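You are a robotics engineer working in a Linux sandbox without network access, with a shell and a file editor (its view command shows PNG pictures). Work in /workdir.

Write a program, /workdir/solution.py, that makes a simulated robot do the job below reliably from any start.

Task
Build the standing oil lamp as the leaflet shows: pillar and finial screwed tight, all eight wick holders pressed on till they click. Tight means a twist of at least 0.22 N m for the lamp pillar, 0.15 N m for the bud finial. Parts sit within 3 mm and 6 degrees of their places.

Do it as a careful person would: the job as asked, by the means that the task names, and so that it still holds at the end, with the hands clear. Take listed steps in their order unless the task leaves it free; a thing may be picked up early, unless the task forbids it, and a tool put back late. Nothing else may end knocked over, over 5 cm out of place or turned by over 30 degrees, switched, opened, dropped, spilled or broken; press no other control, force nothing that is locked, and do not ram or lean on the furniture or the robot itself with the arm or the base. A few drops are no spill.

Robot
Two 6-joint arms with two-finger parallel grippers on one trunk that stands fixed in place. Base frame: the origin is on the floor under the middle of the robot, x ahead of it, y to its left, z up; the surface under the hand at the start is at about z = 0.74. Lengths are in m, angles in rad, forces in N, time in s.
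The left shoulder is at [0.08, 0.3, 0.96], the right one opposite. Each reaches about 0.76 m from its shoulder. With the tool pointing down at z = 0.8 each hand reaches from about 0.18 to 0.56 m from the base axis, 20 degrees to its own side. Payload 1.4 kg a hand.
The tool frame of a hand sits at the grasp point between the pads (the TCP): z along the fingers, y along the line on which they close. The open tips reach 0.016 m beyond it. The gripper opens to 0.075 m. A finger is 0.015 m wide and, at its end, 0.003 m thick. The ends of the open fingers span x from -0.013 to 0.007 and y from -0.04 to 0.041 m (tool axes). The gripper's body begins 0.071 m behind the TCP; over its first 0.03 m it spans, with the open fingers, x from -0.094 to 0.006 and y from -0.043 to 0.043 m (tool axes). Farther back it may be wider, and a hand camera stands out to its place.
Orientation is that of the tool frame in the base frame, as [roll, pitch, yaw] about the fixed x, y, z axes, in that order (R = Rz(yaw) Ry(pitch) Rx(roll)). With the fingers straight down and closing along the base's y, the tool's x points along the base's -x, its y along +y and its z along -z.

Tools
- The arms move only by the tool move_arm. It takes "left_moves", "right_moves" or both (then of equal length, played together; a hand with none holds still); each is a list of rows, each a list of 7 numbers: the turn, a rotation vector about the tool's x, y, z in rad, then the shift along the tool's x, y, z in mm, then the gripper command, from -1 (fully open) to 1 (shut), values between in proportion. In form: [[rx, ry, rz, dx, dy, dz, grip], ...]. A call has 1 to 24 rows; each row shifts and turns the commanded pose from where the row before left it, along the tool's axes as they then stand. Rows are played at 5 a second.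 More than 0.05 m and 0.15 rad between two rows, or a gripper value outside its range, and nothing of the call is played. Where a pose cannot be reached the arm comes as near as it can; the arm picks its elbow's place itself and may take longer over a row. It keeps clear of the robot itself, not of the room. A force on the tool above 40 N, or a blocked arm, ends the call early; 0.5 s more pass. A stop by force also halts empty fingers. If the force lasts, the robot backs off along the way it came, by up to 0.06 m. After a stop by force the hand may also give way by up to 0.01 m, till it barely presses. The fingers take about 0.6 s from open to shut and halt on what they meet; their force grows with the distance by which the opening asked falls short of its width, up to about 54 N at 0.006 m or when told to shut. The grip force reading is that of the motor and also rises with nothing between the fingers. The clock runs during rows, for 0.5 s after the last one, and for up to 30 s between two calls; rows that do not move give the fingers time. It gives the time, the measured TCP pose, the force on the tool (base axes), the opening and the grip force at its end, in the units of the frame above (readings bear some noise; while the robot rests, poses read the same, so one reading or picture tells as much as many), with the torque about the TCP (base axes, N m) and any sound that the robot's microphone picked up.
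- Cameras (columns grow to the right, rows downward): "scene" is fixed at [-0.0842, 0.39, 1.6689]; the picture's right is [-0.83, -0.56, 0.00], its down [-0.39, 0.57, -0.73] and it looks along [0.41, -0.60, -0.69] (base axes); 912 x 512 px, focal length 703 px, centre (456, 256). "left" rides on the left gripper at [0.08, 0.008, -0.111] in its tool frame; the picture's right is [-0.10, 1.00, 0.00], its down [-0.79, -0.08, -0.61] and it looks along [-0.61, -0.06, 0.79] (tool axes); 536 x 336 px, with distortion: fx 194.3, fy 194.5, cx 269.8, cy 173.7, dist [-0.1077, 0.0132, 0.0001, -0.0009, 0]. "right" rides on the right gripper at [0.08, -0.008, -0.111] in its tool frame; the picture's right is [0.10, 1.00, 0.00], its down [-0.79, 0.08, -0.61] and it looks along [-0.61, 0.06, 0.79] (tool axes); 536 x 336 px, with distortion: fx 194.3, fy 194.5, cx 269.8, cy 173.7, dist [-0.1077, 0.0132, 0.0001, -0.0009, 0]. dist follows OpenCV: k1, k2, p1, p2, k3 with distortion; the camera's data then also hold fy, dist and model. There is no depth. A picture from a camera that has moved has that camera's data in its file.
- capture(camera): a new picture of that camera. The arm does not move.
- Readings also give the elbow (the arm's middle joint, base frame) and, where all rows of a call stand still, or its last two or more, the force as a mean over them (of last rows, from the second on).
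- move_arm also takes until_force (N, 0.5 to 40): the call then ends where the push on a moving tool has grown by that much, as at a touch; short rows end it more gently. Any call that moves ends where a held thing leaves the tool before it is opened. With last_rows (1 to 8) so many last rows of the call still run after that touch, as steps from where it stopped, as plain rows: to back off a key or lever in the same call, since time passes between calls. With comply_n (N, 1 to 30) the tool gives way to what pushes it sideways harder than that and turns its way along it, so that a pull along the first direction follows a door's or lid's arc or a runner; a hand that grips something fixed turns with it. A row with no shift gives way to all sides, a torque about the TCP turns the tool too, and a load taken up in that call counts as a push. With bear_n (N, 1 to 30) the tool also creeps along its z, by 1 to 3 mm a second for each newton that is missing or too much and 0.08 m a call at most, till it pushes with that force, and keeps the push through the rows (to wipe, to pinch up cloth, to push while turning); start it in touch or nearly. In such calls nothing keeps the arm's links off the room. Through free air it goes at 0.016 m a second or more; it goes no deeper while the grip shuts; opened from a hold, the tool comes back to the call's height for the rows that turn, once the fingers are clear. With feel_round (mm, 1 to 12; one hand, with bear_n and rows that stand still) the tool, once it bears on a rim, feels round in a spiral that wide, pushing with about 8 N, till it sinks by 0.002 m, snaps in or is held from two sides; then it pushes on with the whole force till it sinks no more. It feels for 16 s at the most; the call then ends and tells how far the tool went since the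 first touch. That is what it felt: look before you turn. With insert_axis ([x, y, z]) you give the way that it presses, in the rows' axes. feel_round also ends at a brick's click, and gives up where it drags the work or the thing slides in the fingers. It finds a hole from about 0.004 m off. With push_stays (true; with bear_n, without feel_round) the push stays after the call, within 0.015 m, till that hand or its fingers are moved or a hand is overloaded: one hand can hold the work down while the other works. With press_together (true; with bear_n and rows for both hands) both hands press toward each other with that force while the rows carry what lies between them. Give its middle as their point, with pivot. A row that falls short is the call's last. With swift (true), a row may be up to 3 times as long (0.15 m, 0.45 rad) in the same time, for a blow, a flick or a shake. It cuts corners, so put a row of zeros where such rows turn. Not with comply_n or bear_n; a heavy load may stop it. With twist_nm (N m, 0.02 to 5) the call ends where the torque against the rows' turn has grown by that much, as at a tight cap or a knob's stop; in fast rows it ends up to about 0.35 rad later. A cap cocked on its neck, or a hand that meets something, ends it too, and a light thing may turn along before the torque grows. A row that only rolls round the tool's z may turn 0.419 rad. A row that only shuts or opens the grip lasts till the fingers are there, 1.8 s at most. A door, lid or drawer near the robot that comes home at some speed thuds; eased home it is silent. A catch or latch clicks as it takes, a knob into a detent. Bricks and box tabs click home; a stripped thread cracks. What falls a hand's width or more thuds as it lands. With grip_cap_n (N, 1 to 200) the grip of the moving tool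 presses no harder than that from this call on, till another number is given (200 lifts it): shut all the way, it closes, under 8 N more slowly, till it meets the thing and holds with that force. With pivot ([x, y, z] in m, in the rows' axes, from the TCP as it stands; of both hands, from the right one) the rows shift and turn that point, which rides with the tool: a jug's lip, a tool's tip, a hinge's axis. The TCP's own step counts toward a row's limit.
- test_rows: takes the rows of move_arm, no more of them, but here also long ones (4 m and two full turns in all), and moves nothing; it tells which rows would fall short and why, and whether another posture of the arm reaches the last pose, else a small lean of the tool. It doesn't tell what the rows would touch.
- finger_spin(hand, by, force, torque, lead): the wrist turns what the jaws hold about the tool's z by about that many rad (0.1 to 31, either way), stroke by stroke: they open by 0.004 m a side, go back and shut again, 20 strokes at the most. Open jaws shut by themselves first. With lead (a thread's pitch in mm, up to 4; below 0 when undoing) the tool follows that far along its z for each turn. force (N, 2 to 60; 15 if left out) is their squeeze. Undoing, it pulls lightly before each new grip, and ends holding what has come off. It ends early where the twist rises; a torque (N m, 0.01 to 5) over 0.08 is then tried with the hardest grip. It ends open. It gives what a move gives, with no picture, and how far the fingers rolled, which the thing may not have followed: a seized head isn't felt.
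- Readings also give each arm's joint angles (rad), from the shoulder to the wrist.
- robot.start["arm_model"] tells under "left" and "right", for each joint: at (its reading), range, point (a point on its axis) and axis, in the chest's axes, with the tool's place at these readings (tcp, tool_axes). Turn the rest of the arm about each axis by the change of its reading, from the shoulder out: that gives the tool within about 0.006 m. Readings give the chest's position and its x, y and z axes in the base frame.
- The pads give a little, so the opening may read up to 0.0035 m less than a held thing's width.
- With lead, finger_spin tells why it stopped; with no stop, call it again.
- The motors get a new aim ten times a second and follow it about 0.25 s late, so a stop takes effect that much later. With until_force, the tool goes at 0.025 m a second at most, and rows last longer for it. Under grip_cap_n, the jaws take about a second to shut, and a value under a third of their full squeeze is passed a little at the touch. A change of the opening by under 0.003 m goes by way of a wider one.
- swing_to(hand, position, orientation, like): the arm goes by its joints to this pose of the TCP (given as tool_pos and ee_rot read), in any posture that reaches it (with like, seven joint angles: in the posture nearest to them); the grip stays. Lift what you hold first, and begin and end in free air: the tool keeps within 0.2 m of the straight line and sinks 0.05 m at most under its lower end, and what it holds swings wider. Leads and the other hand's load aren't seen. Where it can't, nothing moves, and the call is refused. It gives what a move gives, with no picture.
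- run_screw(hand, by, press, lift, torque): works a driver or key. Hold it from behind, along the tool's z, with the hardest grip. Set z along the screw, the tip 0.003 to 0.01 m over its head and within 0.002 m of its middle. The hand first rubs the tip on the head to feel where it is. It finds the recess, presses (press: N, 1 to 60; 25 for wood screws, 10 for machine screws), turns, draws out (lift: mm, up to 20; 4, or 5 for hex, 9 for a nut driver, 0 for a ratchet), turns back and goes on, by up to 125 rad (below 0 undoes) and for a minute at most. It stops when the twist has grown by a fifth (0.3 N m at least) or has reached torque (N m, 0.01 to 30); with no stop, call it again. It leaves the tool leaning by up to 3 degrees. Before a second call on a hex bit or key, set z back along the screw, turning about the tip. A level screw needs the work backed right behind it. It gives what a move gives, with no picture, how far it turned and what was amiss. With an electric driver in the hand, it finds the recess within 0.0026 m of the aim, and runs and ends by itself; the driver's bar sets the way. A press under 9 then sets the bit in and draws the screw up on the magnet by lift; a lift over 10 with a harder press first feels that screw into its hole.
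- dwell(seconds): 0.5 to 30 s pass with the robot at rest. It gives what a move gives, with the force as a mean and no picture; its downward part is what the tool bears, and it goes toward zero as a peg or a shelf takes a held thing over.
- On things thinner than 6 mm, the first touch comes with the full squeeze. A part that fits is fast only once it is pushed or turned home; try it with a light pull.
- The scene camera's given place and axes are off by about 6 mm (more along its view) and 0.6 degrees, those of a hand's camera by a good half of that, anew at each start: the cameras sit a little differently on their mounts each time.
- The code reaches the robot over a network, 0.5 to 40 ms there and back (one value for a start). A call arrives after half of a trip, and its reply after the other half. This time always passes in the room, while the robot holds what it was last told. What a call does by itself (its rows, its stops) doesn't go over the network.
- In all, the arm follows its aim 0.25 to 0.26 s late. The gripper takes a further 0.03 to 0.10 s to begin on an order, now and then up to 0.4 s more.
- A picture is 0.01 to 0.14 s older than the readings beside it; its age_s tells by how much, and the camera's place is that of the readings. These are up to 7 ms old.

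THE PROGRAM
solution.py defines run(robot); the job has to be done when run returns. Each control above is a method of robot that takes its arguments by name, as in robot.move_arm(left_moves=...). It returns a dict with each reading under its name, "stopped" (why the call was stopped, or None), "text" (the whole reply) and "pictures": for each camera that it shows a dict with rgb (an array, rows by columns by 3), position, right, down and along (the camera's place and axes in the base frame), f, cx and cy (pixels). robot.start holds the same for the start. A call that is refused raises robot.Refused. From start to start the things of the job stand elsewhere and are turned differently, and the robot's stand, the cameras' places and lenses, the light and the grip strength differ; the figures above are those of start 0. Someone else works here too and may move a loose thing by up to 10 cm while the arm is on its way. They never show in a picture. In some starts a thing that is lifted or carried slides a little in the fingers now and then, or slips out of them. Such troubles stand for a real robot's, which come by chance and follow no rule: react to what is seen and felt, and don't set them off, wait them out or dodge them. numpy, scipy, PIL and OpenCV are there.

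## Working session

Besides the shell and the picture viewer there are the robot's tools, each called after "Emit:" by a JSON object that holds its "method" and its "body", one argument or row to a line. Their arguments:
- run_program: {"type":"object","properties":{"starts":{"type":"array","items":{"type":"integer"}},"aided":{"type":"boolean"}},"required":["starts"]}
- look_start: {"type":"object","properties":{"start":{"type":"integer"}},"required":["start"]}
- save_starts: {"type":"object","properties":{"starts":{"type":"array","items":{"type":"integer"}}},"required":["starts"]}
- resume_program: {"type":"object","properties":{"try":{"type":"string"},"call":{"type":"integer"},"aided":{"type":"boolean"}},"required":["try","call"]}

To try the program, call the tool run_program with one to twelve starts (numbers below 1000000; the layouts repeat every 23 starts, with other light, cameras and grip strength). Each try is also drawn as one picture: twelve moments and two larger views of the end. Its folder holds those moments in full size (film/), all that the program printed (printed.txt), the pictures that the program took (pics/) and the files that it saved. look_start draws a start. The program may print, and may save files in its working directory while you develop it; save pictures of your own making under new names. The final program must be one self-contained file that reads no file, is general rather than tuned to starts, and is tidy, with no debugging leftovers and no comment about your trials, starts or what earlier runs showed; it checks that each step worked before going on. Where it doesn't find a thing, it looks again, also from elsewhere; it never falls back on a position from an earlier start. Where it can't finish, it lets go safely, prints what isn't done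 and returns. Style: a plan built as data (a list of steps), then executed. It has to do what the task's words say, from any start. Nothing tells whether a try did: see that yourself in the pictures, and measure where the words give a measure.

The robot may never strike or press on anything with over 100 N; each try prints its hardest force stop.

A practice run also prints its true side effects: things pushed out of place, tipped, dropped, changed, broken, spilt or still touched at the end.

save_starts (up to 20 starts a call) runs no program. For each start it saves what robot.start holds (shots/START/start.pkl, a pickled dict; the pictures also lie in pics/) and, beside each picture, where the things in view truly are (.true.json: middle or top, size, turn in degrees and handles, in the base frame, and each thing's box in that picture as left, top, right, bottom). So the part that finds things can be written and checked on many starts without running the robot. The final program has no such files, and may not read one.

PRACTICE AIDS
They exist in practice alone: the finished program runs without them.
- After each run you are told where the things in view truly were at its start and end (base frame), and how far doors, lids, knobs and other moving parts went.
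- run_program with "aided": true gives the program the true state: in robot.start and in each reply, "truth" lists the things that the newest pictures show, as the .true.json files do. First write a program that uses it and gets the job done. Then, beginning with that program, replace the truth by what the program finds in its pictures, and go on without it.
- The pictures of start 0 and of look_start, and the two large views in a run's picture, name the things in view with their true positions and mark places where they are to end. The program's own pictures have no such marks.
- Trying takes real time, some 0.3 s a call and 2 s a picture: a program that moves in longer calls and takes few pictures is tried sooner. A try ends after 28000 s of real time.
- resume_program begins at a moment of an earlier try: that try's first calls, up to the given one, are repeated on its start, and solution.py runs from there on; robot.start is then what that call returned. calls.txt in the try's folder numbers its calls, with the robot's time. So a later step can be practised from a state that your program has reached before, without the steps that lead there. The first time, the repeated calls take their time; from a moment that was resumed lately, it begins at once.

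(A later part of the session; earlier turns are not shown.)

```bash
cd /workdir; cat src/g_plan.py src/h_scene.py
```

```text
from f_find import *
from scipy.sparse.csgraph import dijkstra


# ---------------------------------------------------------------- choosing grasps and ways

class Space:
    """What one arm can do among given obstacles, with a given opening and load."""

    FREE = 0.02

    def __init__(self, model, points, gap, load=None):
        self.model, self.points, self.gap, self.load = model, points, gap, load

    def room(self, q):
        room = np.where(self.model.margin(q) > DEG, own_clearance(self.model, q, self.gap), -1.0)
        free = room > -0.01
        room[free] = np.minimum(room[free], clearance(self.model, q[free], self.gap, self.points, self.load))
        return room

    def room_at(self, tools):
        q, margin = self.model.postures(tools)
        return np.where(margin > DEG, self.room(q), -1.0)

    def cost(self, tools, lifts, close=np.zeros((0, 3)), least=MM):
        """How awkward tool poses are, with the lifts from them; inf where they cannot be done.

        The hand keeps at least least from the obstacles. The points in close are known better and need less room.
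        """
        flat = tools.reshape(-1, 4, 4)
        postures = [self.model.postures(raised(flat, lift)) for lift in lifts]
        margin = np.min([margin for _, margin in postures], 0)
        cost = np.where(margin > 1.5 * DEG, 3 * np.exp(-np.maximum(margin, 0) / (6 * DEG)), np.inf)
        checks = [(lambda q: own_clearance(self.model, q, self.gap), 2 * MM, 2 * MM, 2 * MM),
                  (lambda q: clearance(self.model, q, self.gap, close), 0.3 * MM, 0.3 * MM, 1.5 * MM),
                  (lambda q: clearance(self.model, q, self.gap, self.points), least, MM, 4 * MM)]
        for check, needed, tight, scale in checks:
            room = np.full(len(flat), np.inf)
            for q, _ in postures:
                alive = np.isfinite(cost) & (room > needed)
                room[alive] = np.minimum(room[alive], check(q[alive]))
            cost += np.where(room > needed, 4 * np.exp((tight - np.maximum(room, needed)) / scale), np.inf)
        return cost.reshape(tools.shape[:-2])

    def way_out(self, tool):
        """Poses on a way from this one into free air, in a few straight legs."""
        way, distances = [tool], np.arange(0, 0.16, 0.008)
        while len(way) < 4 and self.room_at(way[-1][None])[0] < self.FREE:
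            tool, ends = way[-1], []
            back, inward = -tool[:3, 2], unit((self.model.base - tool[:3, 3]) * (1, 1, 0))
            for direction in (UP + back, UP, back, UP + inward, 0.3 * UP + inward, UP - inward):
                for swing in (0, 3, 7):
                    line = np.array([shifted(turn_about(tool[:3, 3], np.cross(UP, inward) * swing * distance) @ tool,
                                             unit(direction) * distance) for distance in distances])
                    room = self.room_at(line)
                    worst = np.minimum.accumulate(np.minimum(room, 0.005))
                    strain = 0.012 * np.exp(-np.maximum(self.model.postures(line)[1], 0) / (6 * DEG))
                    worth = np.minimum(room, self.FREE + 0.002) + 6 * (worst - worst[0]) - strain
                    worth -= (0.04 + 0.01 * swing) * distances
                    ends.append((worth.max(), worth.argmax(), line[worth.argmax()]))
                    if worth.max() > self.FREE - 0.003:
                        break
            _, steps, end = max(ends, key=lambda end: end[0])
            if not steps:
                break
            way.append(end)
        return way

    def line(self, first, last, step):
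        """Postures between two, so that no corner of the hand goes further than a step."""
        corners = apply_each(self.model.forward(np.linspace(first, last, 4))[0], hand_corners(self.gap))
        return np.linspace(first, last, int(length(np.diff(corners, axis=0)).sum(0).max() / step) + 2)

    def route(self, start, goal):
        """The postures at the corners of a free way, and the least room on it. None if there is no way."""
        tools = self.model.tools(np.linspace(start, goal, 5))[0]
        index, inward, up = grid(range(5), (-0.12, -0.05, 0, 0.05, 0.12, 0.2, 0.3), (0, 0.04, 0.09, 0.15, 0.24))
        shifts = unit((self.model.base - tools[index, :3, 3]) * (1, 1, 0)) * inward[:, None] + np.outer(up, UP)
        vias = self.model.within(self.model.postures(shifted(tools[index], shifts))[0], 4 * DEG)
        vias, ends = vias[self.model.margin(vias) > 3 * DEG], np.array([start, goal])
        room = self.room(np.vstack([ends, vias]))
        for wanted in (self.FREE - 0.003, 0.009, 0.004):
            usable = np.r_[True, True, room[2:] > wanted + 0.003]
            nodes, needs = np.vstack([ends, vias])[usable], np.minimum(room[usable] - 0.001, wanted)
            places = self.model.forward(nodes)[0][:, :3, 3]
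            costs = length(places[:, None] - places) + 0.05 * length(nodes[:, None] - nodes) + 0.03
            checked = {}
            while len(checked) < 400:
                total, before = dijkstra(costs, indices=0, return_predecessors=True)
                if not np.isfinite(total[1]):
                    break
                path = [1]
                while path[0]:
                    path.insert(0, before[path[0]])
                for a, b in zip(path, path[1:]):
                    if (a, b) not in checked:
                        checked[a, b] = self.room(self.line(nodes[a], nodes[b], 0.012)).min()
                    if checked[a, b] < min(needs[a], needs[b]):
                        costs[a, b] = costs[b, a] = np.inf
                        break
                else:
                    return nodes[path], [checked[edge] for edge in zip(path, path[1:])]
        return None


class Grasps:
    """The ways to hold a part: tool poses in its frame, by kind (rows) and by turn about its axis (columns)."""

    SPINS = np.arange(0, 360, 12) * DEG
    WICK_HEIGHT, WICK_WIDTH = 0.031, 0.0045

    def __init__(self, shape, upright=True, grip=None):
        height, self.width = grip or (shape.grip_height, shape.grip_width)
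        if upright:
            heights = (height, 0.09, 0.112) if shape is PILLAR and not grip else (height,)
            higher = [*np.linspace(heights[-1], shape.grip_top, 3), *[self.WICK_HEIGHT] * (shape is HOLDER)]
            firm = grid(heights, np.arange(-25, 81 if grip or shape is PILLAR else 51, 5), [0.009], [0.0])
            stretched = grid(higher, np.arange(51, 63), [0.009], [0.0])
            cramped = grid([height + 0.001], np.arange(-20, 41, 10), [0.009], (-0.003, 0.003))
            level, tilt, depth, aside = np.hstack([firm, stretched, cramped])
            self.firm = np.arange(len(tilt)) < len(firm[0])
            self.cost = ((tilt - 20) / 40) ** 2 + 20 * (level - height) + 3 * ~self.firm
        else:
            height, self.width = (0.021, 0.0236) if shape is PILLAR else (min(height, shape.height / 2), self.width)
            level, tilt, depth, aside = grid((height, height + 0.003), np.arange(-180, 180, 5), (0.009, 0.012, 0.0145), [0.0])
            self.firm, self.cost = np.zeros(len(tilt), bool), 200 * (depth - 0.009) + 2 * (level > height)
        self.widths = np.where((level == self.WICK_HEIGHT) & (shape is HOLDER), self.WICK_WIDTH, self.width)
        self.tilts, kinds = tilt * DEG, tool_turns(0 * tilt, tilt * DEG)
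        self.kinds = shifted(kinds, np.c_[aside, 0 * aside, level] - kinds[:, :3, 2] * depth[:, None])
        lean = (tilt - np.clip(tilt, -25, 45)) * DEG * (not upright)
        self.leans = shifted(turns(1, lean), np.outer(abs(np.sin(lean)) * shape.base_radius, UP))
        tips_at = np.arctan2(shape.base_radius, 0.4 * min(shape.height, 0.07))
        self.lean_cost = np.where(abs(lean) < 0.8 * tips_at, 5 * (lean / tips_at) ** 2, np.inf)

    def tools(self, frame, leaning=False):
        """Tool poses on a part at a pose. Leaning, a part that lay is set down on its rim as nearly upright as may be."""
        return frame @ turns(2, self.SPINS) @ (self.leans @ self.kinds if leaning else self.kinds)[:, None]
from g_plan import *


# ---------------------------------------------------------------- keeping track of the work

class Scene:
    """The hands, the bench and the parts, as last seen."""

    PARKED = np.array([-50, -25, 115, 70, 90, 0]) * DEG
    # bearing toward the other arm, reach, height, yaw and tilt of the tool
    TOUR = np.array([(-10, 0.22, 0.98, 50, 5), (-45, 0.24, 0.99, 20, 22), (-35, 0.26, 0.93, -35, 8),
                     (-15, 0.29, 1.02, 0, 30), (0, 0.29, 0.93, -55, 12), (15, 0.22, 0.99, -20, 18),
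                     (25, 0.32, 0.95, 40, 25), (50, 0.33, 0.98, 0, 32), (42, 0.30, 1.0, -45, 20),
                     (30, 0.30, 0.93, 0, -8)])

    def __init__(self, robot):
        self.hands = [Hand(robot, side) for side in ("right", "left")]
        self.map, self.bench, self.tours, self.surveyed = TableMap(), None, 0, False
        self.lamp, self.loose, self.strays, self.doubted = [], [], [], None
        self.unused = [*SHAPES, *[HOLDER] * 7]

    def others(self, *without):
        return [thing for thing in self.lamp + self.loose + self.strays if thing not in without]

    def nearest(self, point):
        return min(self.hands, key=lambda hand: length(point - hand.model.base))

    def space(self, hand, gap=None, without=()):
        """The room that a hand has while the other one is parked: as it is, or empty and open by a gap."""
        other = self.hands[self.hands[0] is hand].model
        tool, skeleton = other.tools(self.PARKED)
        limbs = np.linspace(np.vstack([other.base - 0.08 * UP, skeleton[:-1]]), skeleton, 8).reshape(-1, 1, 3)
        clouds = [apply(tool, hand_corners(Hand.OPEN)), (limbs + grid_of(0.04, 0.04)).reshape(-1, 3)]
        clouds += [thing.points for thing in self.others(*without)] + ([self.bench.points] if self.bench else [])
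        return Space(hand.model, np.vstack(clouds), gap or hand.gap, None if gap else hand.load)

    def travel(self, hand, tool):
        self.park(self.hands[self.hands[0] is hand])
        hand.travel(self.space(hand), tool)

    def park(self, hand):
        if abs(hand.q - self.PARKED).max() > 8 * DEG:
            hand.travel(self.space(hand), hand.model.tools(self.PARKED)[0])

    def look(self, hand):
        view = hand.picture()
        if self.bench:
            self.map.register(view)
            hand.slack, hand.offset = view.slack, np.eye(4)
        if hand.load:
            hand.load.frame = view.tool @ hand.load.in_hand
        return view

    def tour(self):
        """Views of the whole table, each time from somewhat different places."""
        views, change = [], (0, 1, -1)[self.tours % 3] * np.array([8, 0.03, -0.02, 10, 4])
        bearing, reach, height, yaw, tilt = (self.TOUR + change).T
        self.tours += 1
        for hand in self.hands:
            model = hand.model
            places = model.base * (1, 1, 0) + apply_each(turns(2, model.mirror * bearing * DEG),
                                                         np.c_[reach, 0 * reach, height][:, None])[:, 0]
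            tools = shifted(tool_turns(model.mirror * (bearing + yaw) * DEG, tilt * DEG), places)
            for tool in tools[self.space(hand, Hand.OPEN).room_at(tools) > Space.FREE]:
                self.travel(hand, tool)
                hand.open_to(Hand.OPEN)
                views.append(self.look(hand))
            self.park(hand)
            views.append(self.look(hand))
        return views

    def survey(self):
        """Find the lamp and all parts that are not yet on it. A doubted part of the lamp may be among them."""
        for hand in self.hands:
            self.park(hand)
        for attempt in range(3):
            views = self.tour()
            if not self.bench:
                if self.map.calibrate(views) < 300:
                    continue
                self.bench = Bench(views)
            for end in apply(self.bench.board, [(0, -0.07, 0), (0, 0.07, 0)]) if attempt else ():
                views += self.examine(self.nearest(end), end, 0.04)
            finder = Finder(self.bench, views)
            if self.lamp:
                self.follow_lamp(finder)
            self.loose, self.strays = finder.find(self.unused + [part.shape for part in self.lamp if part is self.doubted])
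            if len(self.loose) > len(self.unused):
                self.lamp.remove(self.doubted)
                self.unused.append(self.doubted.shape)
            if len(self.loose) == len(self.unused):
                break
        if not self.bench:
            raise Trouble("the table cannot be made out")
        self.doubted, self.surveyed = None, True

    def follow_lamp(self, finder):
        chosen = finder.best_views(self.lamp[0].middle)
        for reach in (0.1, 0.03, 0.008):
            shifts = grid_of(reach, reach / 5)
            gain = sum(finder.score(part.shape, part.frame, chosen, shifts)[0] for part in self.lamp)
            for part in self.lamp:
                part.frame = shifted(part.frame, shifts[gain.argmax()])
        self.fit_lamp([finder.views[k] for k in chosen[:4]], 5 * MM)
        for part in self.lamp:
            finder.explain(part)

    def viewpoints(self, hand, point, radius):
        """Two poses from which a place is seen well, from directions far apart."""
        spin, tilt, distance = grid(np.arange(-90, 91, 15), np.arange(-15, 56, 10), (0.06, 0.1, 0.15, 0.21))
        tools = tool_turns(heading(point - hand.model.base) + spin * DEG, tilt * DEG)
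        ahead = np.c_[np.full(len(spin), 0.012 + 0.55 * radius), 0 * spin, distance + 0.3 * radius]
        tools = shifted(tools, point - apply_each(tools, ahead[:, None])[:, 0])
        space = self.space(hand)
        free = hand.model.postures(tools)[1] > 6 * DEG
        free[free] = space.room_at(tools[free]) > Space.FREE + 0.002
        tools = tools[free]
        if not len(tools):
            raise Trouble("no place to look from")
        eyes = (tools @ hand.model.mount)[:, :3, 3]
        blockers = thin(space.points[length(space.points - point) > radius + 0.012], 0.01)
        cost = length(eyes - point) + 0.2 * (segment_distance(blockers, point, eyes[:, None]).min(1) < 0.012)
        cost += 0.5 * behind_trunk(eyes, point - (radius, 0, 0.01))
        ways = unit(eyes - point)
        apart = np.minimum(np.arccos(np.clip(ways @ ways.T, -1, 1)), 45 * DEG)
        q = hand.model.postures(tools)[0]
        effort = length(q - q[:, None]) + 0.3 * length(q - hand.q)[:, None]
        pair = np.unravel_index(np.argmin(cost + cost[:, None] - 0.25 * apart + 0.03 * effort), apart.shape)
        return tools[list(pair)]

    def examine(self, hand, point, radius):
        views = []
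        for tool in self.viewpoints(hand, point, radius):
            self.travel(hand, tool)
            views.append(self.look(hand))
        return views

    def inspect(self, hand, thing):
        """Look closely at a loose thing and, unless all has just been surveyed, at what stands round it."""
        views = self.examine(hand, thing.middle, thing.shape.radius)
        share = self.fit_loose(thing, views, (5 * MM, 5 * MM, 0.3 * MM), search=True)
        finder = Finder(self.bench, views)
        if share < (UNSEEN if finder.shows(thing) > 0.4 else 0.6):
            raise Trouble(f"the {thing.shape.name} is not where it was")
        if self.surveyed:
            return
        if any(finder.shows(other) < -0.5 for other in self.others() if length(other.position - thing.position) < 0.15):
            raise Trouble("things are not where they were")
        for other in self.others():
            finder.explain(other)
        for radius, point in finder.spots():
            if radius > 5 * MM and length(point - thing.position) < 0.12 and finder.filled(point + 0.009 * UP):
                raise Trouble("something stands where nothing stood")

    def fit_loose(self, thing, views, shift, search=False):
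        beaks = thing.shape.beaks
        angles = range(0, 360 // beaks, 8) if beaks else [0] if thing.upright else (0, -10, 10)
        starts = spins(thing, angles if search else [0])
        return fit([thing], views, 0.1 * UP * (beaks > 0 or not thing.upright), shift, self.others(thing), starts,
                   6 if search else 4)

    def fit_held(self, hand, view):
        """Refit a held part. The picture does not tell how far off it is; if it has slid, it did so up or down."""
        thing, across = hand.load, view.tool[:3, 1]
        thing.frame = view.tool @ thing.in_hand
        before, ray = thing.middle, unit(thing.middle - view.eye)
        flat = np.eye(3) - np.outer(ray, ray)
        turn = np.column_stack([0.3 * across, 0.15 * np.cross(across, UP), 3 * (thing.shape.beaks > 0) * thing.frame[:3, 2]]) * DEG
        slides = np.r_[0, 4 * MM, -np.arange(4 * MM, max(thing.shape.height - thing.shape.grip_height, 0.013), 4 * MM)]
        large = max(2 * thing.shape.radius, thing.shape.height) > 0.08
        lead, starts = 0.04 if large else 0.12, [pose(UP * slide) for slide in slides]
        share = fit([thing], [view], turn, 0.3 * MM * flat, self.lamp, starts, 5, lead)
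        moved = flat @ (thing.middle - before)
        slide = moved[2] / flat[2, 2]
        slide -= np.clip(slide, *np.array([-1.3, 1.3]) * MM / np.sqrt(flat[2, 2]))
        thing.frame = shifted(thing.frame, before + moved + slide * ray[2] * ray - thing.middle)
        if thing.shape is not HOLDER:
            swung = Thing(thing.shape, thing.frame)
            starts = [turn_about(apply(view.tool, 0.009 * UP), across * angle * DEG) for angle in (0, -7, 7, -14, 14)]
            better = fit([swung], [view], turn * (12, 1, 1), 0.3 * MM * flat, self.lamp, starts, 5)
            if better > share + lead:
                thing.frame, share = swung.frame, better
        thing.in_hand = inverse(view.tool) @ thing.frame
        return share

    def part(self, shape):
        return next(part for part in self.lamp if part.shape is shape)

    def on_dish(self, dish):
        """A dish on the lamp with the holders on it."""
        return [dish] + [part for part in self.lamp if part.shape is HOLDER
                         and abs(part.position[2] - dish.position[2]) < 0.01]

    def fit_lamp(self, views, doubt=2 * MM, held=()):
        """Refit the lamp's place and the turn of its dishes, and fit each view to the lamp in return."""
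        others = [*self.loose, *held]
        share = fit(self.lamp, views, (0, 0, 0), (doubt, doubt, 0), others, reach=5)
        self.fit_dishes(views, others)
        for view in views:
            seen = [Thing(part.shape, part.frame) for part in self.lamp]
            fit(seen, [view], (0.15 * DEG, 0.15 * DEG, 0), np.full(3, 0.3 * MM), others, reach=3)
            view.offset = self.lamp[0].frame @ inverse(seen[0].frame)
        return share

    def fit_dishes(self, views, others):
        for dish in (part for part in self.lamp if part.shape.beaks):
            group, yaw = self.on_dish(dish), dish.yaw
            seen = [Thing(part.shape, part.frame) for part in group]
            fit(seen, views, 0.1 * UP, np.full(3, MM), others + [part for part in self.lamp if part not in group],
                spins(dish, sorted(range(-15, 16, 3), key=abs)))
            for part in group:
                part.frame = turn_about(dish.position, UP * (seen[0].yaw - yaw)) @ part.frame
```

```bash
cd /workdir; sed -n 1,290p src/i_build.py
```

```text
from h_scene import *


# ---------------------------------------------------------------- taking parts up and putting them down

HOVER, PICK_ROOM, RELEASE_ROOM = 0.03, 0.01, 0.007


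class Move:
    """The best way for a hand to take a thing to a place, given the costs of the grasps here and there."""

    def __init__(self, hand, thing, grasps, here, there, place, turn_cost=0.0, final=False):
        spins = np.arange(len(Grasps.SPINS))
        total = here[:, :, None] + there[:, None] + (turn_cost + 0.0 * spins)[spins - spins[:, None]]
        kind, first, last = np.unravel_index(total.argmin(), total.shape)
        self.hand, self.thing, self.cost, self.final = hand, thing, total.min(), final
        self.opening, self.width = grasps.width + PICK_ROOM, grasps.widths[kind]
        self.grasp = turns(2, Grasps.SPINS[first]) @ grasps.kinds[kind]
        turn = turns(2, Grasps.SPINS[last]) @ grasps.leans[kind] @ turns(2, -Grasps.SPINS[first])
        self.end = None if place is None else place @ turn


class Goal:
    """A place on the lamp, with the costs of the grasps there for each hand that reaches it."""

    def __init__(self, grasps, place, costs, turn_cost):
        self.grasps, self.place, self.costs, self.turn_cost = grasps, place, costs, turn_cost

    def move(self, hand, thing, here):
        return Move(hand, thing, self.grasps, here, self.costs[hand], self.place, self.turn_cost, final=True)


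class Handling(Scene):
    """Picking and placing on the table."""

    def pick_costs(self, hand, thing, grasps, frame=None, least=MM):
        """How awkward each grasp is for taking up a thing. Grasps like those that have failed cost more."""
        frame = thing.frame if frame is None else frame
        space, tools = self.space(hand, grasps.width + PICK_ROOM, [thing]), grasps.tools(frame)
        cost = space.cost(tools, (0, HOVER), apply(frame, thing.shape.cloud), least) + grasps.cost[:, None]
        for failure in hand.failures:
            cost += 5 * np.exp(-np.sum(((tools - failure) / (0.6, 0.6, 0.6, 0.03)) ** 2, (-2, -1)))
        return cost + 2 * behind_trunk((raised(tools, HOVER) @ hand.model.mount)[..., :3, 3], frame[:3, 3])

    def free_spots(self, thing, hands):
        """Places on the table with room round them for a thing, the handiest for some hands first."""
        spots = np.column_stack(grid(np.arange(0.24, 0.6, 0.02), np.arange(-0.6, 0.61, 0.02), [TABLE_Z]))
        room = np.min([self.bench.open_top(spots), -inset(self.bench.board, Bench.BOARD, spots) + 0.02]
                      + [length((spots - other.position)[:, :2]) - other.shape.radius for other in self.others(thing)], 0)
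        room -= thing.shape.radius
        reach = np.max([abs(length((spots - hand.model.base)[:, :2]) - 0.36) for hand in hands], 0)
        cost, found = reach - 1.5 * np.minimum(room, 0.08) + 0.05 * length(spots - thing.position), []
        for k in np.argsort(cost):
            if room[k] > 0.02 and all(length(spots[k] - other) > 0.05 for other in found):
                found.append(spots[k])
        return [pose(spot) for spot in found[:10]]

    def relays(self, hand, thing, grasps, here, goal):
        """Moves that stand a thing on a free spot, from which it can go on to a goal."""
        space = self.space(hand, grasps.width + RELEASE_ROOM, [thing])
        for spot in self.free_spots(thing, [hand, *goal.costs]) if np.isfinite(here.min()) else ():
            there = space.cost(grasps.tools(spot, True), (0, HOVER)) + grasps.lean_cost[:, None]
            move = Move(hand, thing, grasps, here, there + 2, spot)
            if np.isfinite(move.cost):
                move.cost += min(goal.move(then, thing, self.pick_costs(then, thing, goal.grasps, spot)).cost
                                 for then in goal.costs)
            yield move
            if move.cost < here.min() + 8:
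                break

    def next_move(self, things, hands, goal):
        """The easiest move for one of some things: to the goal, to a free spot, or just out of a tight spot."""
        grasps = {thing: Grasps(thing.shape, thing.upright) for thing in things}
        picks = [(hand, thing, self.pick_costs(hand, thing, grasps[thing])) for hand in hands for thing in things]
        moves = [goal.move(hand, thing, here) for hand, thing, here in picks if thing.upright and hand in goal.costs]
        if not any(move.cost < 8 for move in moves):
            for hand, thing, here in sorted(picks, key=lambda pick: pick[2].min())[:3]:
                moves += self.relays(hand, thing, grasps[thing], here, goal)
        if not any(move.cost < 16 for move in moves):
            for hand, thing, _ in picks:
                here = self.pick_costs(hand, thing, grasps[thing], least=-4 * MM)
                moves.append(Move(hand, thing, grasps[thing], here, np.full(here.shape, 14.0), None))
        return min(moves, key=lambda move: (move.cost, length(move.thing.position - move.hand.model.base)))

    def grip(self, hand, tool, width):
        """Go down to a pose from just above it, and shut the fingers on something of this width."""
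        hand.settle(raised(tool, 0.8 * HOVER), 1.5 * MM)
        height = hand.lower(tool, 0.0, spots=[-2 * MM])
        if hand.resting and height > 3.5 * MM:
            raise Trouble("the fingers met something")
        if not hand.resting and length(hand.miss(tool)[3:]) > 1.5 * MM:
            hand.settle(tool, 1.5 * MM)
        hand.shut(width)

    def pick(self, move):
        """Take up a thing. The grasp counts as a failure till the thing is lifted."""
        hand, thing = move.hand, move.thing
        hand.failures.append(thing.frame @ move.grasp)
        hand.open_to(move.opening)
        self.travel(hand, raised(thing.frame @ move.grasp, HOVER))
        view = self.look(hand)
        if not behind_trunk(view.eye, thing.position) and self.fit_loose(thing, [view], np.full(3, 0.7 * MM)) < 0.28:
            raise Trouble(f"the {thing.shape.name} is not where it was")
        tool = thing.frame @ move.grasp
        self.grip(hand, tool, move.width)
        off = inverse(hand.tool) @ tool
        thing.in_hand = pose(off[:3, 3] * (1, 0, 1), rot(rotvec(off) * (0, 1, 0))) @ inverse(move.grasp)
        thing.rest = shifted(thing.frame, -self.bench.floor(thing.middle))
        self.loose.remove(thing)
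        hand.load, self.surveyed = thing, False
        hand.go(raised(tool, HOVER))
        self.fit_held(hand, self.look(hand))
        hand.failures.pop()

    def approach(self, hand, frame):
        """Bring the held part as near to a pose as there is free air, where a slide in the fingers does no harm."""
        self.travel(hand, self.space(hand).way_out(frame @ inverse(hand.load.in_hand))[-1])

    def release(self, hand):
        hand.relax()
        hand.open_to(hand.gap + MM + RELEASE_ROOM)

    def put_down(self, hand, end):
        thing = hand.load
        self.approach(hand, raised(end, HOVER))
        self.fit_held(hand, self.look(hand))
        tool = end @ inverse(thing.in_hand)
        self.travel(hand, raised(tool, HOVER))
        hand.settle(raised(tool, 0.8 * HOVER), 2 * MM)
        height = hand.lower(tool, 6 * MM, spots=[0.0], beyond=0.01)
        frame = hand.tool @ thing.in_hand
        self.release(hand)
        if frame[2, 2] > 0.8:
            frame = pose(self.bench.floor(frame[:3, 3]), rot(UP * heading(frame[:, 0])))
        thing.frame = frame
        self.loose.append(thing)
        hand.go(raised(hand.tool, HOVER))
        if height > 6 * MM:
            raise Trouble(f"the {thing.shape.name} came down on something")

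    def set_aside(self, hand):
        """Put the held part down on a free spot, as it stood or lay before, so that it is easy to take up again."""
        thing = hand.load
        grasps = Grasps(thing.shape, thing.rest[2, 2] > 0.9)
        ends = np.vstack([spot @ turns(2, Grasps.SPINS) @ thing.rest for spot in self.free_spots(thing, [hand])])
        costs = self.space(hand, hand.gap + RELEASE_ROOM).cost(ends @ inverse(thing.in_hand), (4 * MM, HOVER))
        self.put_down(hand, min(ends[np.argsort(costs)[:8]], key=lambda end: np.min(
            self.pick_costs(hand, thing, grasps, end) + grasps.lean_cost[:, None])))

    def choose(self, shape, goal):
        """The next move for a part of this shape, after a close look at that part."""
        things = [thing for thing in self.loose if thing.shape is shape]
        if not things:
            raise Trouble(f"no {shape.name} is to be seen")
        for tolerance in (4, 8, 100):
            rough = self.next_move(things, self.hands, goal)
            self.inspect(rough.hand, rough.thing)
            move = self.next_move([rough.thing], [rough.hand], goal)
            if move.cost < rough.cost + tolerance:
                return move
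        raise Trouble(f"the {shape.name} cannot be grasped")

    def fetch(self, shape, goal):
        """Take up a part of this shape so that it can go to a goal, by way of a free spot if need be."""
        for _ in range(4):
            move = self.choose(shape, goal)
            self.pick(move)
            if move.final:
                return move
            if move.end is None:
                self.set_aside(move.hand)
            else:
                self.put_down(move.hand, move.end)
        raise Trouble(f"the {shape.name} cannot be brought within reach")


# ---------------------------------------------------------------- building the lamp

def runs(space, tools, cost):
    """For each grasp, through how many further spins it can be turned clockwise."""
    q = space.model.postures(tools)[0]
    step = (cost < 6) & np.roll(cost < 6, 1, 1) & (abs(q - np.roll(q, 1, 1)).max(-1) < 35 * DEG)
    return np.cumprod([np.roll(step, k, 1) for k in range(15)], 0).sum(0)


def interpolate(place, places, rows):
    return np.array([np.interp(place, places, column) for column in np.transpose(rows)])


class Builder(Handling):
    """The steps of the plan."""

    PITCH, OVER_TIP = 1.25 * MM, 0.014
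    # away from the arm's base, where the joints' friction takes up most of the way, and across
    RUBS = np.array([(0, 2, 0), (0, -4, 0), (-5, 1, 0), (-2, 2, 0), (7, -1, 0), (3, -2, 0), (0, 0, 0)]) * MM

    def goal(self, shape, place, lift, turn_cost=0.0, turning=False):
        """Rate the grasps for bringing a part down by a lift to a place on the lamp, in sight of the hand's camera."""
        grasps, costs, above = Grasps(shape), {}, place[:3, 3] + lift * UP
        tools, screen = grasps.tools(place), np.vstack([part.points for part in self.lamp])
        for hand in self.hands:
            space, cost = self.space(hand, grasps.width + RELEASE_ROOM), np.full(tools.shape[:2], np.inf)
            cost[grasps.firm] = space.cost(tools[grasps.firm], (0, lift / 2, lift))
            cost += (np.maximum(grasps.tilts[:, None] - 38 * DEG, 0) / (8 * DEG)) ** 2
            if turning:
                cost += 1.5 * np.maximum(6 - runs(space, tools, cost), 0)
            eyes = (raised(tools, lift) @ hand.model.mount)[..., None, :3, 3]
            cost += 2 * np.any(segment_distance(screen[screen[:, 2] > above[2]], above, eyes) < 0.009, -1)
            if np.isfinite(cost.min()):
                costs[hand] = cost
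        return Goal(grasps, place, costs, turn_cost)

    def join(self, part, frame):
        part.frame, part.in_hand = frame, None
        self.lamp.append(part)
        self.unused.remove(part.shape)

    def look_at_lamp(self, hand):
        view = self.look(hand)
        if hand.load:
            self.fit_held(hand, view)
        if self.fit_lamp([view], held=[hand.load] if hand.load else []) < 0.2:
            raise Trouble("the lamp is not where it was")
        hand.offset = view.offset
        view.tool, view.camera = view.offset @ view.tool, view.offset @ view.camera
        return view

    def find_foot(self):
        self.survey()
        foot = next((thing for thing in self.loose if thing.shape is FOOT), None)
        if not foot:
            raise Trouble("the foot is not to be seen")
        self.inspect(self.nearest(foot.position), foot)
        self.loose.remove(foot)
        self.join(foot, pose(self.bench.floor(foot.position)))

    def seat(self, height, yaw):
        return pose(self.lamp[0].position + height * UP, rot(UP * yaw))

    def pecks(self, hand, place, rim, rubs=(), first_aside=0.0):
        """Lower the held part over a rod or pin, again and again, each time where its hole is then likeliest to be.

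        place is a function, since the part's place may shift with each look at the lamp; the tip of the rod is rim
        above it. Each time the tool's pose for that place is given out, with the height at which the hand ended.
        """
        part, offsets = hand.load, grid_of(8 * MM, 0.5 * MM)
        belief = np.exp(-0.5 * length(offsets / (3 * MM, 1.2 * MM, 1)) ** 2) + 0.03 * np.exp(-length(offsets) / (4 * MM))
        catches = length(offsets - offsets[:, None]) < 1.3 * MM
        self.approach(hand, raised(place(), rim + self.OVER_TIP))
        self.look_at_lamp(hand)
        self.travel(hand, raised(place() @ inverse(part.in_hand), rim + self.OVER_TIP))
        for k in range(10):
            if k % 3 == 1 or k == 0:
                view = self.look_at_lamp(hand)
                axes = rot(UP * heading(part.position - view.eye))
            aim = place() @ inverse(part.in_hand)
            aside = first_aside * aim[:3, 1] * (k == 0)
            tool = shifted(aim, axes @ offsets[np.argmax(catches @ belief)] + aside)
            hand.settle(raised(tool, rim + 0.01))
            height, tried = hand.lower(tool, rim + 3 * MM, spots=[rim, 0.0], beyond=6 * MM), [hand.tool]
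            for rub in rubs if height > rim - 8 * MM and not aside.any() else ():
                hand.press(6, rot(UP * heading(part.position - hand.model.base)) @ rub)
                tried.append(hand.tool)
                if hand.above(tool) < height - 2.5 * MM:
                    tool = shifted(tool, hand.miss(tool)[3:] * (-1, -1, 0))
                    height = hand.lower(tool, np.inf, spots=[0.0], beyond=6 * MM)
                    break
            yield tool, height
            spots = (np.array(tried) - aim)[:, :3, 3] @ axes * (1, 1, 0)
            belief[length(offsets - spots[:, None]).min(0) < 1.3 * MM] *= 0.15
            hand.go(raised(tool, max(height, rim) + self.OVER_TIP))
        raise Trouble(f"the {part.shape.name} does not go on")

    def bring(self, shape, height, turning=False):
        """Take up a part for the rod. Returns the hand, a function for the part's place, and the rod's tip above it."""
        rod = self.part(PILLAR if PILLAR not in self.unused else FOOT)
        rim = rod.position[2] + rod.shape.height - TABLE_Z - height
        aligned = shape is THREE_DISH
        turn_cost = np.where(np.arange(len(Grasps.SPINS)) % 2 * aligned, np.inf, 0.0)
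        reference = self.part(FIVE_DISH if aligned else FOOT)
        goal = self.goal(shape, self.seat(height, reference.yaw), rim + self.OVER_TIP, turn_cost, turning)
        if not goal.costs:
            raise Trouble("no hand reaches the lamp")
        move = self.fetch(shape, goal)
        yaw = heading(move.end[:, 0]) - reference.yaw
        return move.hand, lambda: self.seat(height, yaw + reference.yaw), rim

    def slide_on(self, shape, height):
        """Slide a part down the rod till it rests on the one below."""
        if shape not in self.unused:
```

```bash
cd /workdir; sed -n 290,540p src/i_build.py; cat dev/tracer.py
```

```text
        if shape not in self.unused:
            return
        hand, place, rim = self.bring(shape, height)
        for tool, ended in self.pecks(hand, place, rim, self.RUBS):
            for force in (8, 12):
                if 5 * MM < ended < rim - 8 * MM:
                    hand.press(force)
                    ended = hand.lower(tool, np.inf, spots=[0.0], beyond=6 * MM)
            if ended < 5 * MM:
                return self.leave_on(hand, place())

    def start_thread(self, shape, height):
        """Set a part on the rod's thread, at this height, and turn it a little way in."""
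        hand, place, rim = self.bring(shape, height, turning=True)
        touches = [-np.inf]
        for tool, _ in self.pecks(hand, place, rim, self.RUBS, first_aside=7 * MM):
            touches.append(hand.read[2, 3])
            if touches[-1] < max(touches) - 2.3 * MM:
                break
        part, tool = hand.load, raised(hand.tool, -1.5 * MM)
        axis = (tool @ part.in_hand)[:3, 3]
        arc = np.array([turn_about(axis, -UP * angle) @ tool for angle in np.arange(1, 13) * 7.5 * DEG])
        free = self.space(hand, hand.gap).room_at(arc) > 2 * MM
        hand.go(*arc[:np.cumprod(free).sum()])
        self.leave_on(hand, place())

    def leave_on(self, hand, frame):
        """Let go of the held part on the lamp, back off, and see that it sits there."""
        part = hand.load
        self.release(hand)
        self.join(part, frame)
        self.doubted = part
        self.check_seat(hand, part)
        self.doubted = None

    def check_seat(self, hand, part):
        def sits(views):
            seen = Thing(part.shape, part.frame)
            share = fit([seen], views, (0, 0, 0), (0, 0, 3 * MM), self.others(part))
            return share > UNSEEN + 0.01 and abs(seen.position[2] - part.position[2]) < 2.5 * MM

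        hand.go(*self.space(hand).way_out(hand.tool)[1:])
        if not sits([self.look_at_lamp(hand)]):
            views = self.examine(hand, part.middle, part.shape.radius)
            self.fit_lamp(views)
            if not sits(views):
                raise Trouble(f"the {part.shape.name} is not seen in its place")

    def press_holder(self, shape, number):
        """Press a holder on a free pin of a dish, the furthest that a hand can serve."""
        dish = self.part(shape)
        for _ in range(4):
            taken = [part.position for part in self.on_dish(dish)]
            if len(taken) > number:
                return
            pins = [pin for pin in shape.pins if length(apply(dish.frame, pin) - taken).min() > 0.01]
            base = self.nearest(dish.position).model.base
            pins.sort(key=lambda pin: -length(apply(dish.frame, pin) - base))
            for pin in pins:
                goal = self.goal(HOLDER, pose(apply(dish.frame, pin)), 0.01 + self.OVER_TIP)
                if any(cost.min() < 5 for cost in goal.costs.values()):
                    return self.press_on(self.fetch(HOLDER, goal), dish, pin)
            away = wrap(heading(base - dish.position) - heading(apply(dish.frame, pins[-1]) - dish.position))
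            self.turn_dish(dish, np.sign(away) * 48 * DEG)
        raise Trouble("no hand reaches the pin")

    def press_on(self, move, dish, pin):
        hand = move.hand

        def place():
            return pose(apply(dish.frame, pin), move.end[:3, :3])

        for _ in self.pecks(hand, place, 6 * MM):
            for force in (9, 12, 15):
                hand.press(force)
                if hand.clicked:
                    return self.leave_on(hand, place())

    def turn_dish(self, dish, angle):
        """Turn a dish on the rod by one of its holders."""
        grasps, group, found = Grasps(HOLDER), self.on_dish(dish), []
        turn = turn_about(dish.position, UP * angle)
        for hand in self.hands:
            space = self.space(hand, grasps.width + PICK_ROOM, group)
            for holder in group[1:]:
                tools = grasps.tools(holder.frame)
                cost = self.pick_costs(hand, holder, grasps) + space.cost(turn @ tools, (0, HOVER))
                cost[~grasps.firm] = np.inf
                found.append((cost.min(), hand, holder, inverse(holder.frame) @ tools.reshape(-1, 4, 4)[cost.argmin()]))
        cost, hand, holder, grasp = min(found, key=lambda entry: entry[0], default=(np.inf,) * 4)
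        if not np.isfinite(cost):
            raise Trouble(f"the {dish.shape.name} cannot be turned")
        goal = dish.yaw + angle
        hand.open_to(grasps.width + PICK_ROOM)
        self.travel(hand, raised(holder.frame @ grasp, HOVER))
        self.look_at_lamp(hand)
        self.grip(hand, holder.frame @ grasp, grasps.width)
        angle, tool = wrap(goal - dish.yaw), hand.tool
        arc = [turn_about(dish.position, UP * part) for part in np.linspace(0, angle, int(abs(angle) / 0.1) + 2)[1:]]
        hand.go(*(turn @ tool for turn in arc))
        for part in group:
            part.frame = arc[-1] @ part.frame
        self.release(hand)
        hand.go(raised(hand.tool, HOVER))
        self.look_at_lamp(hand)

    def beak_offset(self):
        """How far the upper dish must turn to have a beak over one of the lower dish."""
        upper, lower = self.part(THREE_DISH), self.part(FIVE_DISH)
        middle = (upper.position + lower.position) / 2
        self.fit_lamp(self.examine(self.nearest(middle), middle, FIVE_DISH.radius))
        return wrap(lower.yaw - upper.yaw, 24 * DEG)

    def align_dishes(self):
        for _ in range(5):
            offset = self.beak_offset()
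            if abs(offset) < 2.5 * DEG:
                return
            self.turn_dish(self.part(THREE_DISH), offset)
        raise Trouble("the beaks are not in line")

    def stroke(self, part, grip, height):
        """The hand, the grasp and the angle of the best stroke for screwing a part down to a height."""
        grasps, found = Grasps(part.shape, grip=grip), []
        tools = grasps.tools(pose(part.position))[grasps.firm]
        for hand in self.hands:
            space = self.space(hand, grasps.width + RELEASE_ROOM, [part])
            cost = space.cost(tools, (TABLE_Z + height - part.position[2], 3 * MM), part.points)
            count = runs(space, tools, cost)
            for kind, spin in np.argwhere(count > 0):
                for steps in range(1, count[kind, spin] + 1):
                    worst = cost[kind, spin - np.arange(steps + 1)].max()
                    found.append((worst + 0.3 * grasps.cost[kind] + 20 / steps, hand, tools[kind, spin], steps))
        if not found:
            raise Trouble(f"the {part.shape.name} cannot be turned")
        _, hand, tool, steps = min(found, key=lambda entry: entry[0])
        return hand, shifted(tool, -part.position), steps * Grasps.SPINS[1]

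    def screw_on(self, shape, height, thread, grip, torque):
        """Screw a part on, stroke by stroke, till the twist exceeds that of an empty stroke by the torque."""
        if shape in self.unused:
            self.start_thread(shape, height + thread)
        part = self.part(shape)
        hand, grasp, span = self.stroke(part, grip, height)
        angles, leads, idle = np.arange(0, span + DEG, 12 * DEG), [], []

        def tool(angle):
            return shifted(turns(2, -angle) @ grasp, part.position)

        def swing(*stops):
            hand.go(*map(tool, stops), leads=[interpolate(angle, angles, leads) for angle in stops])

        hand.open_to(grip[1] + RELEASE_ROOM)
        self.travel(hand, tool(0))
        self.look_at_lamp(hand)
        hand.settle(tool(0))
        for angle in angles:
            hand.go(tool(angle))
            hand.learn(tool(angle))
            leads.append(hand.lead.copy())
            idle.append(hand.twist)
        angle, idle, twists = span, ndimage.median_filter(idle, 5), [0.0]
        for _ in range(int(8 * 2 * np.pi / span)):
            swing(*np.linspace(angle, 0, int(angle / 0.14) + 2)[1:])
            self.look_at_lamp(hand)
            hand.settle(tool(0), MM)
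            leads[:] = np.array(leads) + np.outer(np.exp(-angles / 0.5), hand.lead - leads[0])
            hand.shut(grip[1])
            angle, snug, twists = 0.0, min(twists[-2:]) > 0.6 * torque, [0.0, 0.0]
            while angle < span - DEG and min(twists[-2:]) < torque:
                loose = part.position[2] - TABLE_Z - height > 0.6 * self.PITCH
                step = min((4 if snug or twists[-1] > 0.5 * torque else 48 if loose else 16) * DEG, span - angle)
                part.frame = raised(part.frame, -min(self.PITCH * step / (2 * np.pi), part.position[2] - TABLE_Z - height))
                swing(*np.linspace(angle, angle + step, int(step / 0.14) + 2)[1:])
                angle += step
                twists.append(hand.twist - np.interp(angle, angles, idle))
            self.release(hand)
            if min(twists[-2:]) >= torque:
                part.frame = self.seat(height, part.yaw)
                return self.check_seat(hand, part)
        raise Trouble(f"the {shape.name} does not come tight")

    def park_hands(self):
        for hand in self.hands:
            self.park(hand)

    def let_go(self):
        """Put whatever is held on the table, and take the hands out of the way."""
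        for hand in self.hands:
            if hand.load:
                bottom = (hand.tool @ hand.load.in_hand)[:3, 3]
                tops = [part.points[:, 2].max() for part in self.lamp if length((part.position - bottom)[:2]) < 0.01]
                if max(tops, default=0.0) > bottom[2]:
                    hand.go(raised(hand.tool, max(tops) - bottom[2] + self.OVER_TIP))
                self.set_aside(hand)
            elif hand.grip > 0:
                hand.open_to(hand.gap + PICK_ROOM)
        self.park_hands()


# ---------------------------------------------------------------- the plan

MARGIN, ATTEMPTS = 1.5, 5
PLAN = [
    ("find the foot", Builder.find_foot),
    ("slide the drip plate on", Builder.slide_on, DRIP_PLATE, 0.032),
    ("slide the knop on", Builder.slide_on, KNOP, 0.056),
    ("slide the ribbed ring on", Builder.slide_on, RING, 0.086),
    ("screw the pillar tight", Builder.screw_on, PILLAR, 0.104, 5 * MM, (0.0386, 0.0344), 0.22 * MARGIN),
    ("slide the five-beaked dish on", Builder.slide_on, FIVE_DISH, 0.144),
    *[(f"press holder {k} on the five-beaked dish", Builder.press_holder, FIVE_DISH, k) for k in range(1, 6)],
    ("slide the baluster on", Builder.slide_on, BALUSTER, 0.168),
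    ("slide the three-beaked dish on", Builder.slide_on, THREE_DISH, 0.2),
    *[(f"press holder {k} on the three-beaked dish", Builder.press_holder, THREE_DISH, k) for k in range(1, 4)],
    ("bring the beaks in line", Builder.align_dishes),
    ("screw the finial tight", Builder.screw_on, FINIAL, 0.222, 6 * MM, (0.025, 0.026), 0.15 * MARGIN),
    ("take the hands away", Builder.park_hands),
]


def carry_out(builder, name, action, *arguments):
    """Do one step. After trouble, clear the hands and look at everything afresh before the next attempt."""
    for attempt in range(ATTEMPTS):
        try:
            if attempt:
                builder.let_go()
                builder.survey()
            action(builder, *arguments)
            return True
        except Exception as trouble:
            print(f"Trouble in the step '{name}': {trouble}")
    return False


def run(robot):
    builder = Builder(robot)
    for number, step in enumerate(PLAN):
        if not carry_out(builder, *step):
            try:
                builder.let_go()
            except Exception as trouble:
                print(f"The hands could not be cleared: {trouble}")
            print("Not done:", "; ".join(name for name, *_ in PLAN[number:]))
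            return
    print("The lamp is built.")
"""Development wrapper: logs, checkpoints, overlays."""
import sys,pickle,time,os,io,traceback,functools
sys.path.insert(0,'/workdir/src')
import i_build as B
from i_build import *
import f_find,h_scene,d_hand
np.set_printoptions(precision=1,suppress=True,linewidth=200)
LOG=None; R=None; DEPTH=[0]; T0=time.time()
def log(*a):
    if LOG: print('%4d %4.0f'%(R.n,time.time()-T0),' '*DEPTH[0]+' '.join(str(x) for x in a),file=LOG,flush=True)
def fmt(x):
    if isinstance(x,Thing): return '%s@%s/%.0f'%(x.shape.name[:6],np.round(x.position*1e3,1),x.yaw/DEG)
    if isinstance(x,Shape): return x.name[:6]
    if isinstance(x,Hand): return x.side[0].upper()
    if isinstance(x,Move): return 'Move(%s %s %s c%.1f tilt%.0f)'%('final' if x.final else 'brush' if x.end is None else 'relay',fmt(x.hand),fmt(x.thing),x.cost,np.arccos(-x.grasp[2,2])/DEG)
    if isinstance(x,np.ndarray) and x.shape==(4,4): return 'T%s/t%.0f'%(np.round(x[:3,3]*1e3,1),np.arccos(min(1,abs(x[2,2])))/DEG)
    if isinstance(x,(float,np.floating)): return '%.4g'%x
    if isinstance(x,View): return 'v%s'%getattr(x,'n','?')
    if isinstance(x,(list,tuple)): return '['+' '.join(fmt(y) for y in x[:4])+(' ..' if len(x)>4 else '')+']'
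    if isinstance(x,np.ndarray): return str(np.round(x,3)) if x.size<5 else 'arr'
    if isinstance(x,(bool,int,str,type(None))): return str(x)
    return '.'
def wrap_(cls,name,before=True,extra=None):
    f=getattr(cls,name)
    @functools.wraps(f)
    def g(self,*a,**k):
        head='%s(%s)'%(name,' '.join(map(fmt,a)))
        if before: log(head)
        DEPTH[0]+=1
        try: r=f(self,*a,**k)
        finally: DEPTH[0]-=1
        if extra or not before: log(head if not before else '/'+name,'->',fmt(r),extra(self,r,*a) if extra else '')
        return r
    setattr(cls,name,g)
class Robot:
    def __init__(s,r,n=0): s.r,s.start,s.n,s.truth,s.Refused=r,r.start,n,r.start.get('truth'),r.Refused; s.M=open('moves.txt','w')
    def __getattr__(s,k):
        f=getattr(s.r,k)
        def g(**a):
            s.n+=1; r=f(**a); s.truth=r.get('truth',s.truth)
            if k=='move_arm':
                side=next(iter(a))[:-6]
                print(s.n,side[0],len(a[side+'_moves']),np.array(r[side+'_tool_pos'])*1e3,'F',r[side+'_wrist_force'],'T',r[side+'_wrist_torque'],'g%.1f'%(1e3*r[side+'_finger_gap']),r['stopped'] or '',r.get('heard',''),file=s.M,flush=True)
                if r['stopped'] or r.get('heard'): log('!!',r['stopped'],r.get('heard'))
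            return r
        return g
def overlay(view,things,name):
    im=cv2.resize(np.uint8(view.rgb[...,::-1]),None,fx=2,fy=2,interpolation=cv2.INTER_CUBIC)
    for t in things:
        if not view.inside(view.project(t.points)).any(): continue
        p=view.project(apply(t.frame,t.shape.outline(view,t.frame)[0]))
        for u,v in np.int32(p*2+1): im[min(v,671),min(u,1071)]=(255,0,255) if t.in_hand is None else (0,0,255)
    cv2.imwrite(name,im,[cv2.IMWRITE_JPEG_QUALITY,88])
class P(pickle.Pickler):
    def persistent_id(s,o): return o.name if isinstance(o,Shape) else 'robot' if isinstance(o,Robot) else None
class U(pickle.Unpickler):
    def persistent_load(s,i): return R if i=='robot' else next(x for x in SHAPES if x.name==i)
def save(o,f):
    with open(f,'wb') as h: P(h).dump(o)
def load(f): return U(open(f,'rb')).load()
def small(v):
    w=View.__new__(View); w.__dict__={k:x for k,x in v.__dict__.items() if k not in('edges','hand')}; w.rgb=np.uint8(v.rgb); return w
def instrument():
    for n in 'survey inspect pick put_down fetch turn_dish let_go release start_thread follow_lamp'.split(): wrap_(Builder,n)
    for n in 'next_move stroke'.split(): wrap_(Builder,n,False)
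    wrap_(Builder,'beak_offset',False,lambda s,r:'%.1f deg; truth %s'%(r/DEG,[(x['name'][:5],x['yaw']) for x in R.truth or [] if 'beaked' in x['name']]))
    wrap_(Builder,'check_seat'); wrap_(Builder,'approach')
    wrap_(Hand,'travel',False,lambda s,r,sp,t:'miss %s'%(s.miss(t)/np.repeat((DEG,MM),3)))
    wrap_(Hand,'settle',False,lambda s,r,t,*a:'miss %s'%(s.miss(t)/np.repeat((DEG,MM),3)))
    wrap_(Hand,'lower',False,lambda s,r,t,*a:'miss %s F%s %s'%(s.miss(t)/np.repeat((DEG,MM),3),s.reply[s.side+'_wrist_force'],'CLICK' if s.clicked else ''))
    wrap_(Hand,'press',False,lambda s,r,*f:'%s F%s'%(np.array(s.reply[s.side+'_tool_pos'])*1e3,s.reply[s.side+'_wrist_force']))
    play=Hand.play; J=open('joints.txt','w')
    def play_(s,rows):
        try: play(s,rows)
        finally: print(R.n,len(rows),*np.round(np.r_[s.model.solve(s.aim)[0],s.drag,s.model.solve(s.command)[0]-s.q]/DEG,3),*np.round(s.lead[3:]*1e3,1),file=J,flush=True)
    Hand.play=play_
    wrap_(Hand,'shut',False,lambda s,r:'gap %.1f'%(s.gap*1e3))
    pic=Hand.picture
    def picture(s):
        v=pic(s); v.n=R.n; return v
    Hand.picture=picture
    wrap_(Builder,'look',False,lambda s,v,h:'slack%s'%(v.slack/DEG*10))
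    F=f_find.fit
    def fit_(things,views,*a,**k):
        old=things[0].frame; m=things[0].middle; r=F(things,views,*a,**k)
        if len(things)==1 or things[0].shape.beaks or a[0][0]==0: log('fit',fmt(things[0]),len(things),fmt(views),'share %.2f'%r,'d',(things[0].middle-m)*1e3,'r',rotvec(things[0].frame@inverse(old))/DEG); return r
    h_scene.fit=B.fit=fit_
    def shot(name):
        f=getattr(Builder,name)
        def g(s,*a,**k):
            pre=[(t.shape,t.frame,t.in_hand) for t in s.others()+[h.load for h in s.hands if h.load]]
            r=f(s,*a,**k); views=[x for x in a if isinstance(x,(View,list))][0]; views=views if isinstance(views,list) else [views]
            things=s.others()+[h.load for h in s.hands if h.load]
            for v in views:
                overlay(v,things,'ov/%d.jpg'%v.n); save((small(v),pre,[(t.shape,t.frame,t.in_hand) for t in things],R.truth),'ov/%d.pkl'%v.n)
            return r
        setattr(Builder,name,g)
    for n in('fit_loose','fit_held','fit_lamp'): shot(n)
    wrap_(Builder,'look_at_lamp',False,lambda s,v,h:'off %s'%((apply(v.offset,s.lamp[-1].middle)-s.lamp[-1].middle)*1e3))
def run(robot,resume=None,last=99,attempts=1):
    global LOG,R
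    LOG=open('log.txt','w'); R=Robot(robot); os.makedirs('ov',exist_ok=True); instrument(); first=0
    if resume:
        first,R.n,b=load(resume)
        for h in b.hands: h.__dict__.setdefault('failures',[]); h.__dict__.setdefault('checks',0)
        b.__dict__.setdefault('surveyed',False)
    else: b=Builder(R)
    for k,(name,action,*args) in enumerate(PLAN[:last]):
        if k<first: continue
        if k: save((k,R.n,b),'ck%d.pkl'%k)
        log('=====',k,name); save(R.truth,'truth%d.pkl'%k)
        for attempt in range(attempts):
            try:
                if attempt: b.let_go(); b.survey()
                getattr(b,action.__name__)(*args); break
            except Trouble as e:
                log('TROUBLE',e); print(k,name,'TROUBLE',e,'call',R.n); save((k,R.n,b),'fail.pkl')
            except Exception:
                log(traceback.format_exc()); print(traceback.format_exc()[-900:]); return
        else: return
    save((last,R.n,b),'ck%d.pkl'%min(last,len(PLAN))); save(R.truth,'truth_end.pkl'); print('done',R.n,'calls %.0f s'%(time.time()-T0))
```

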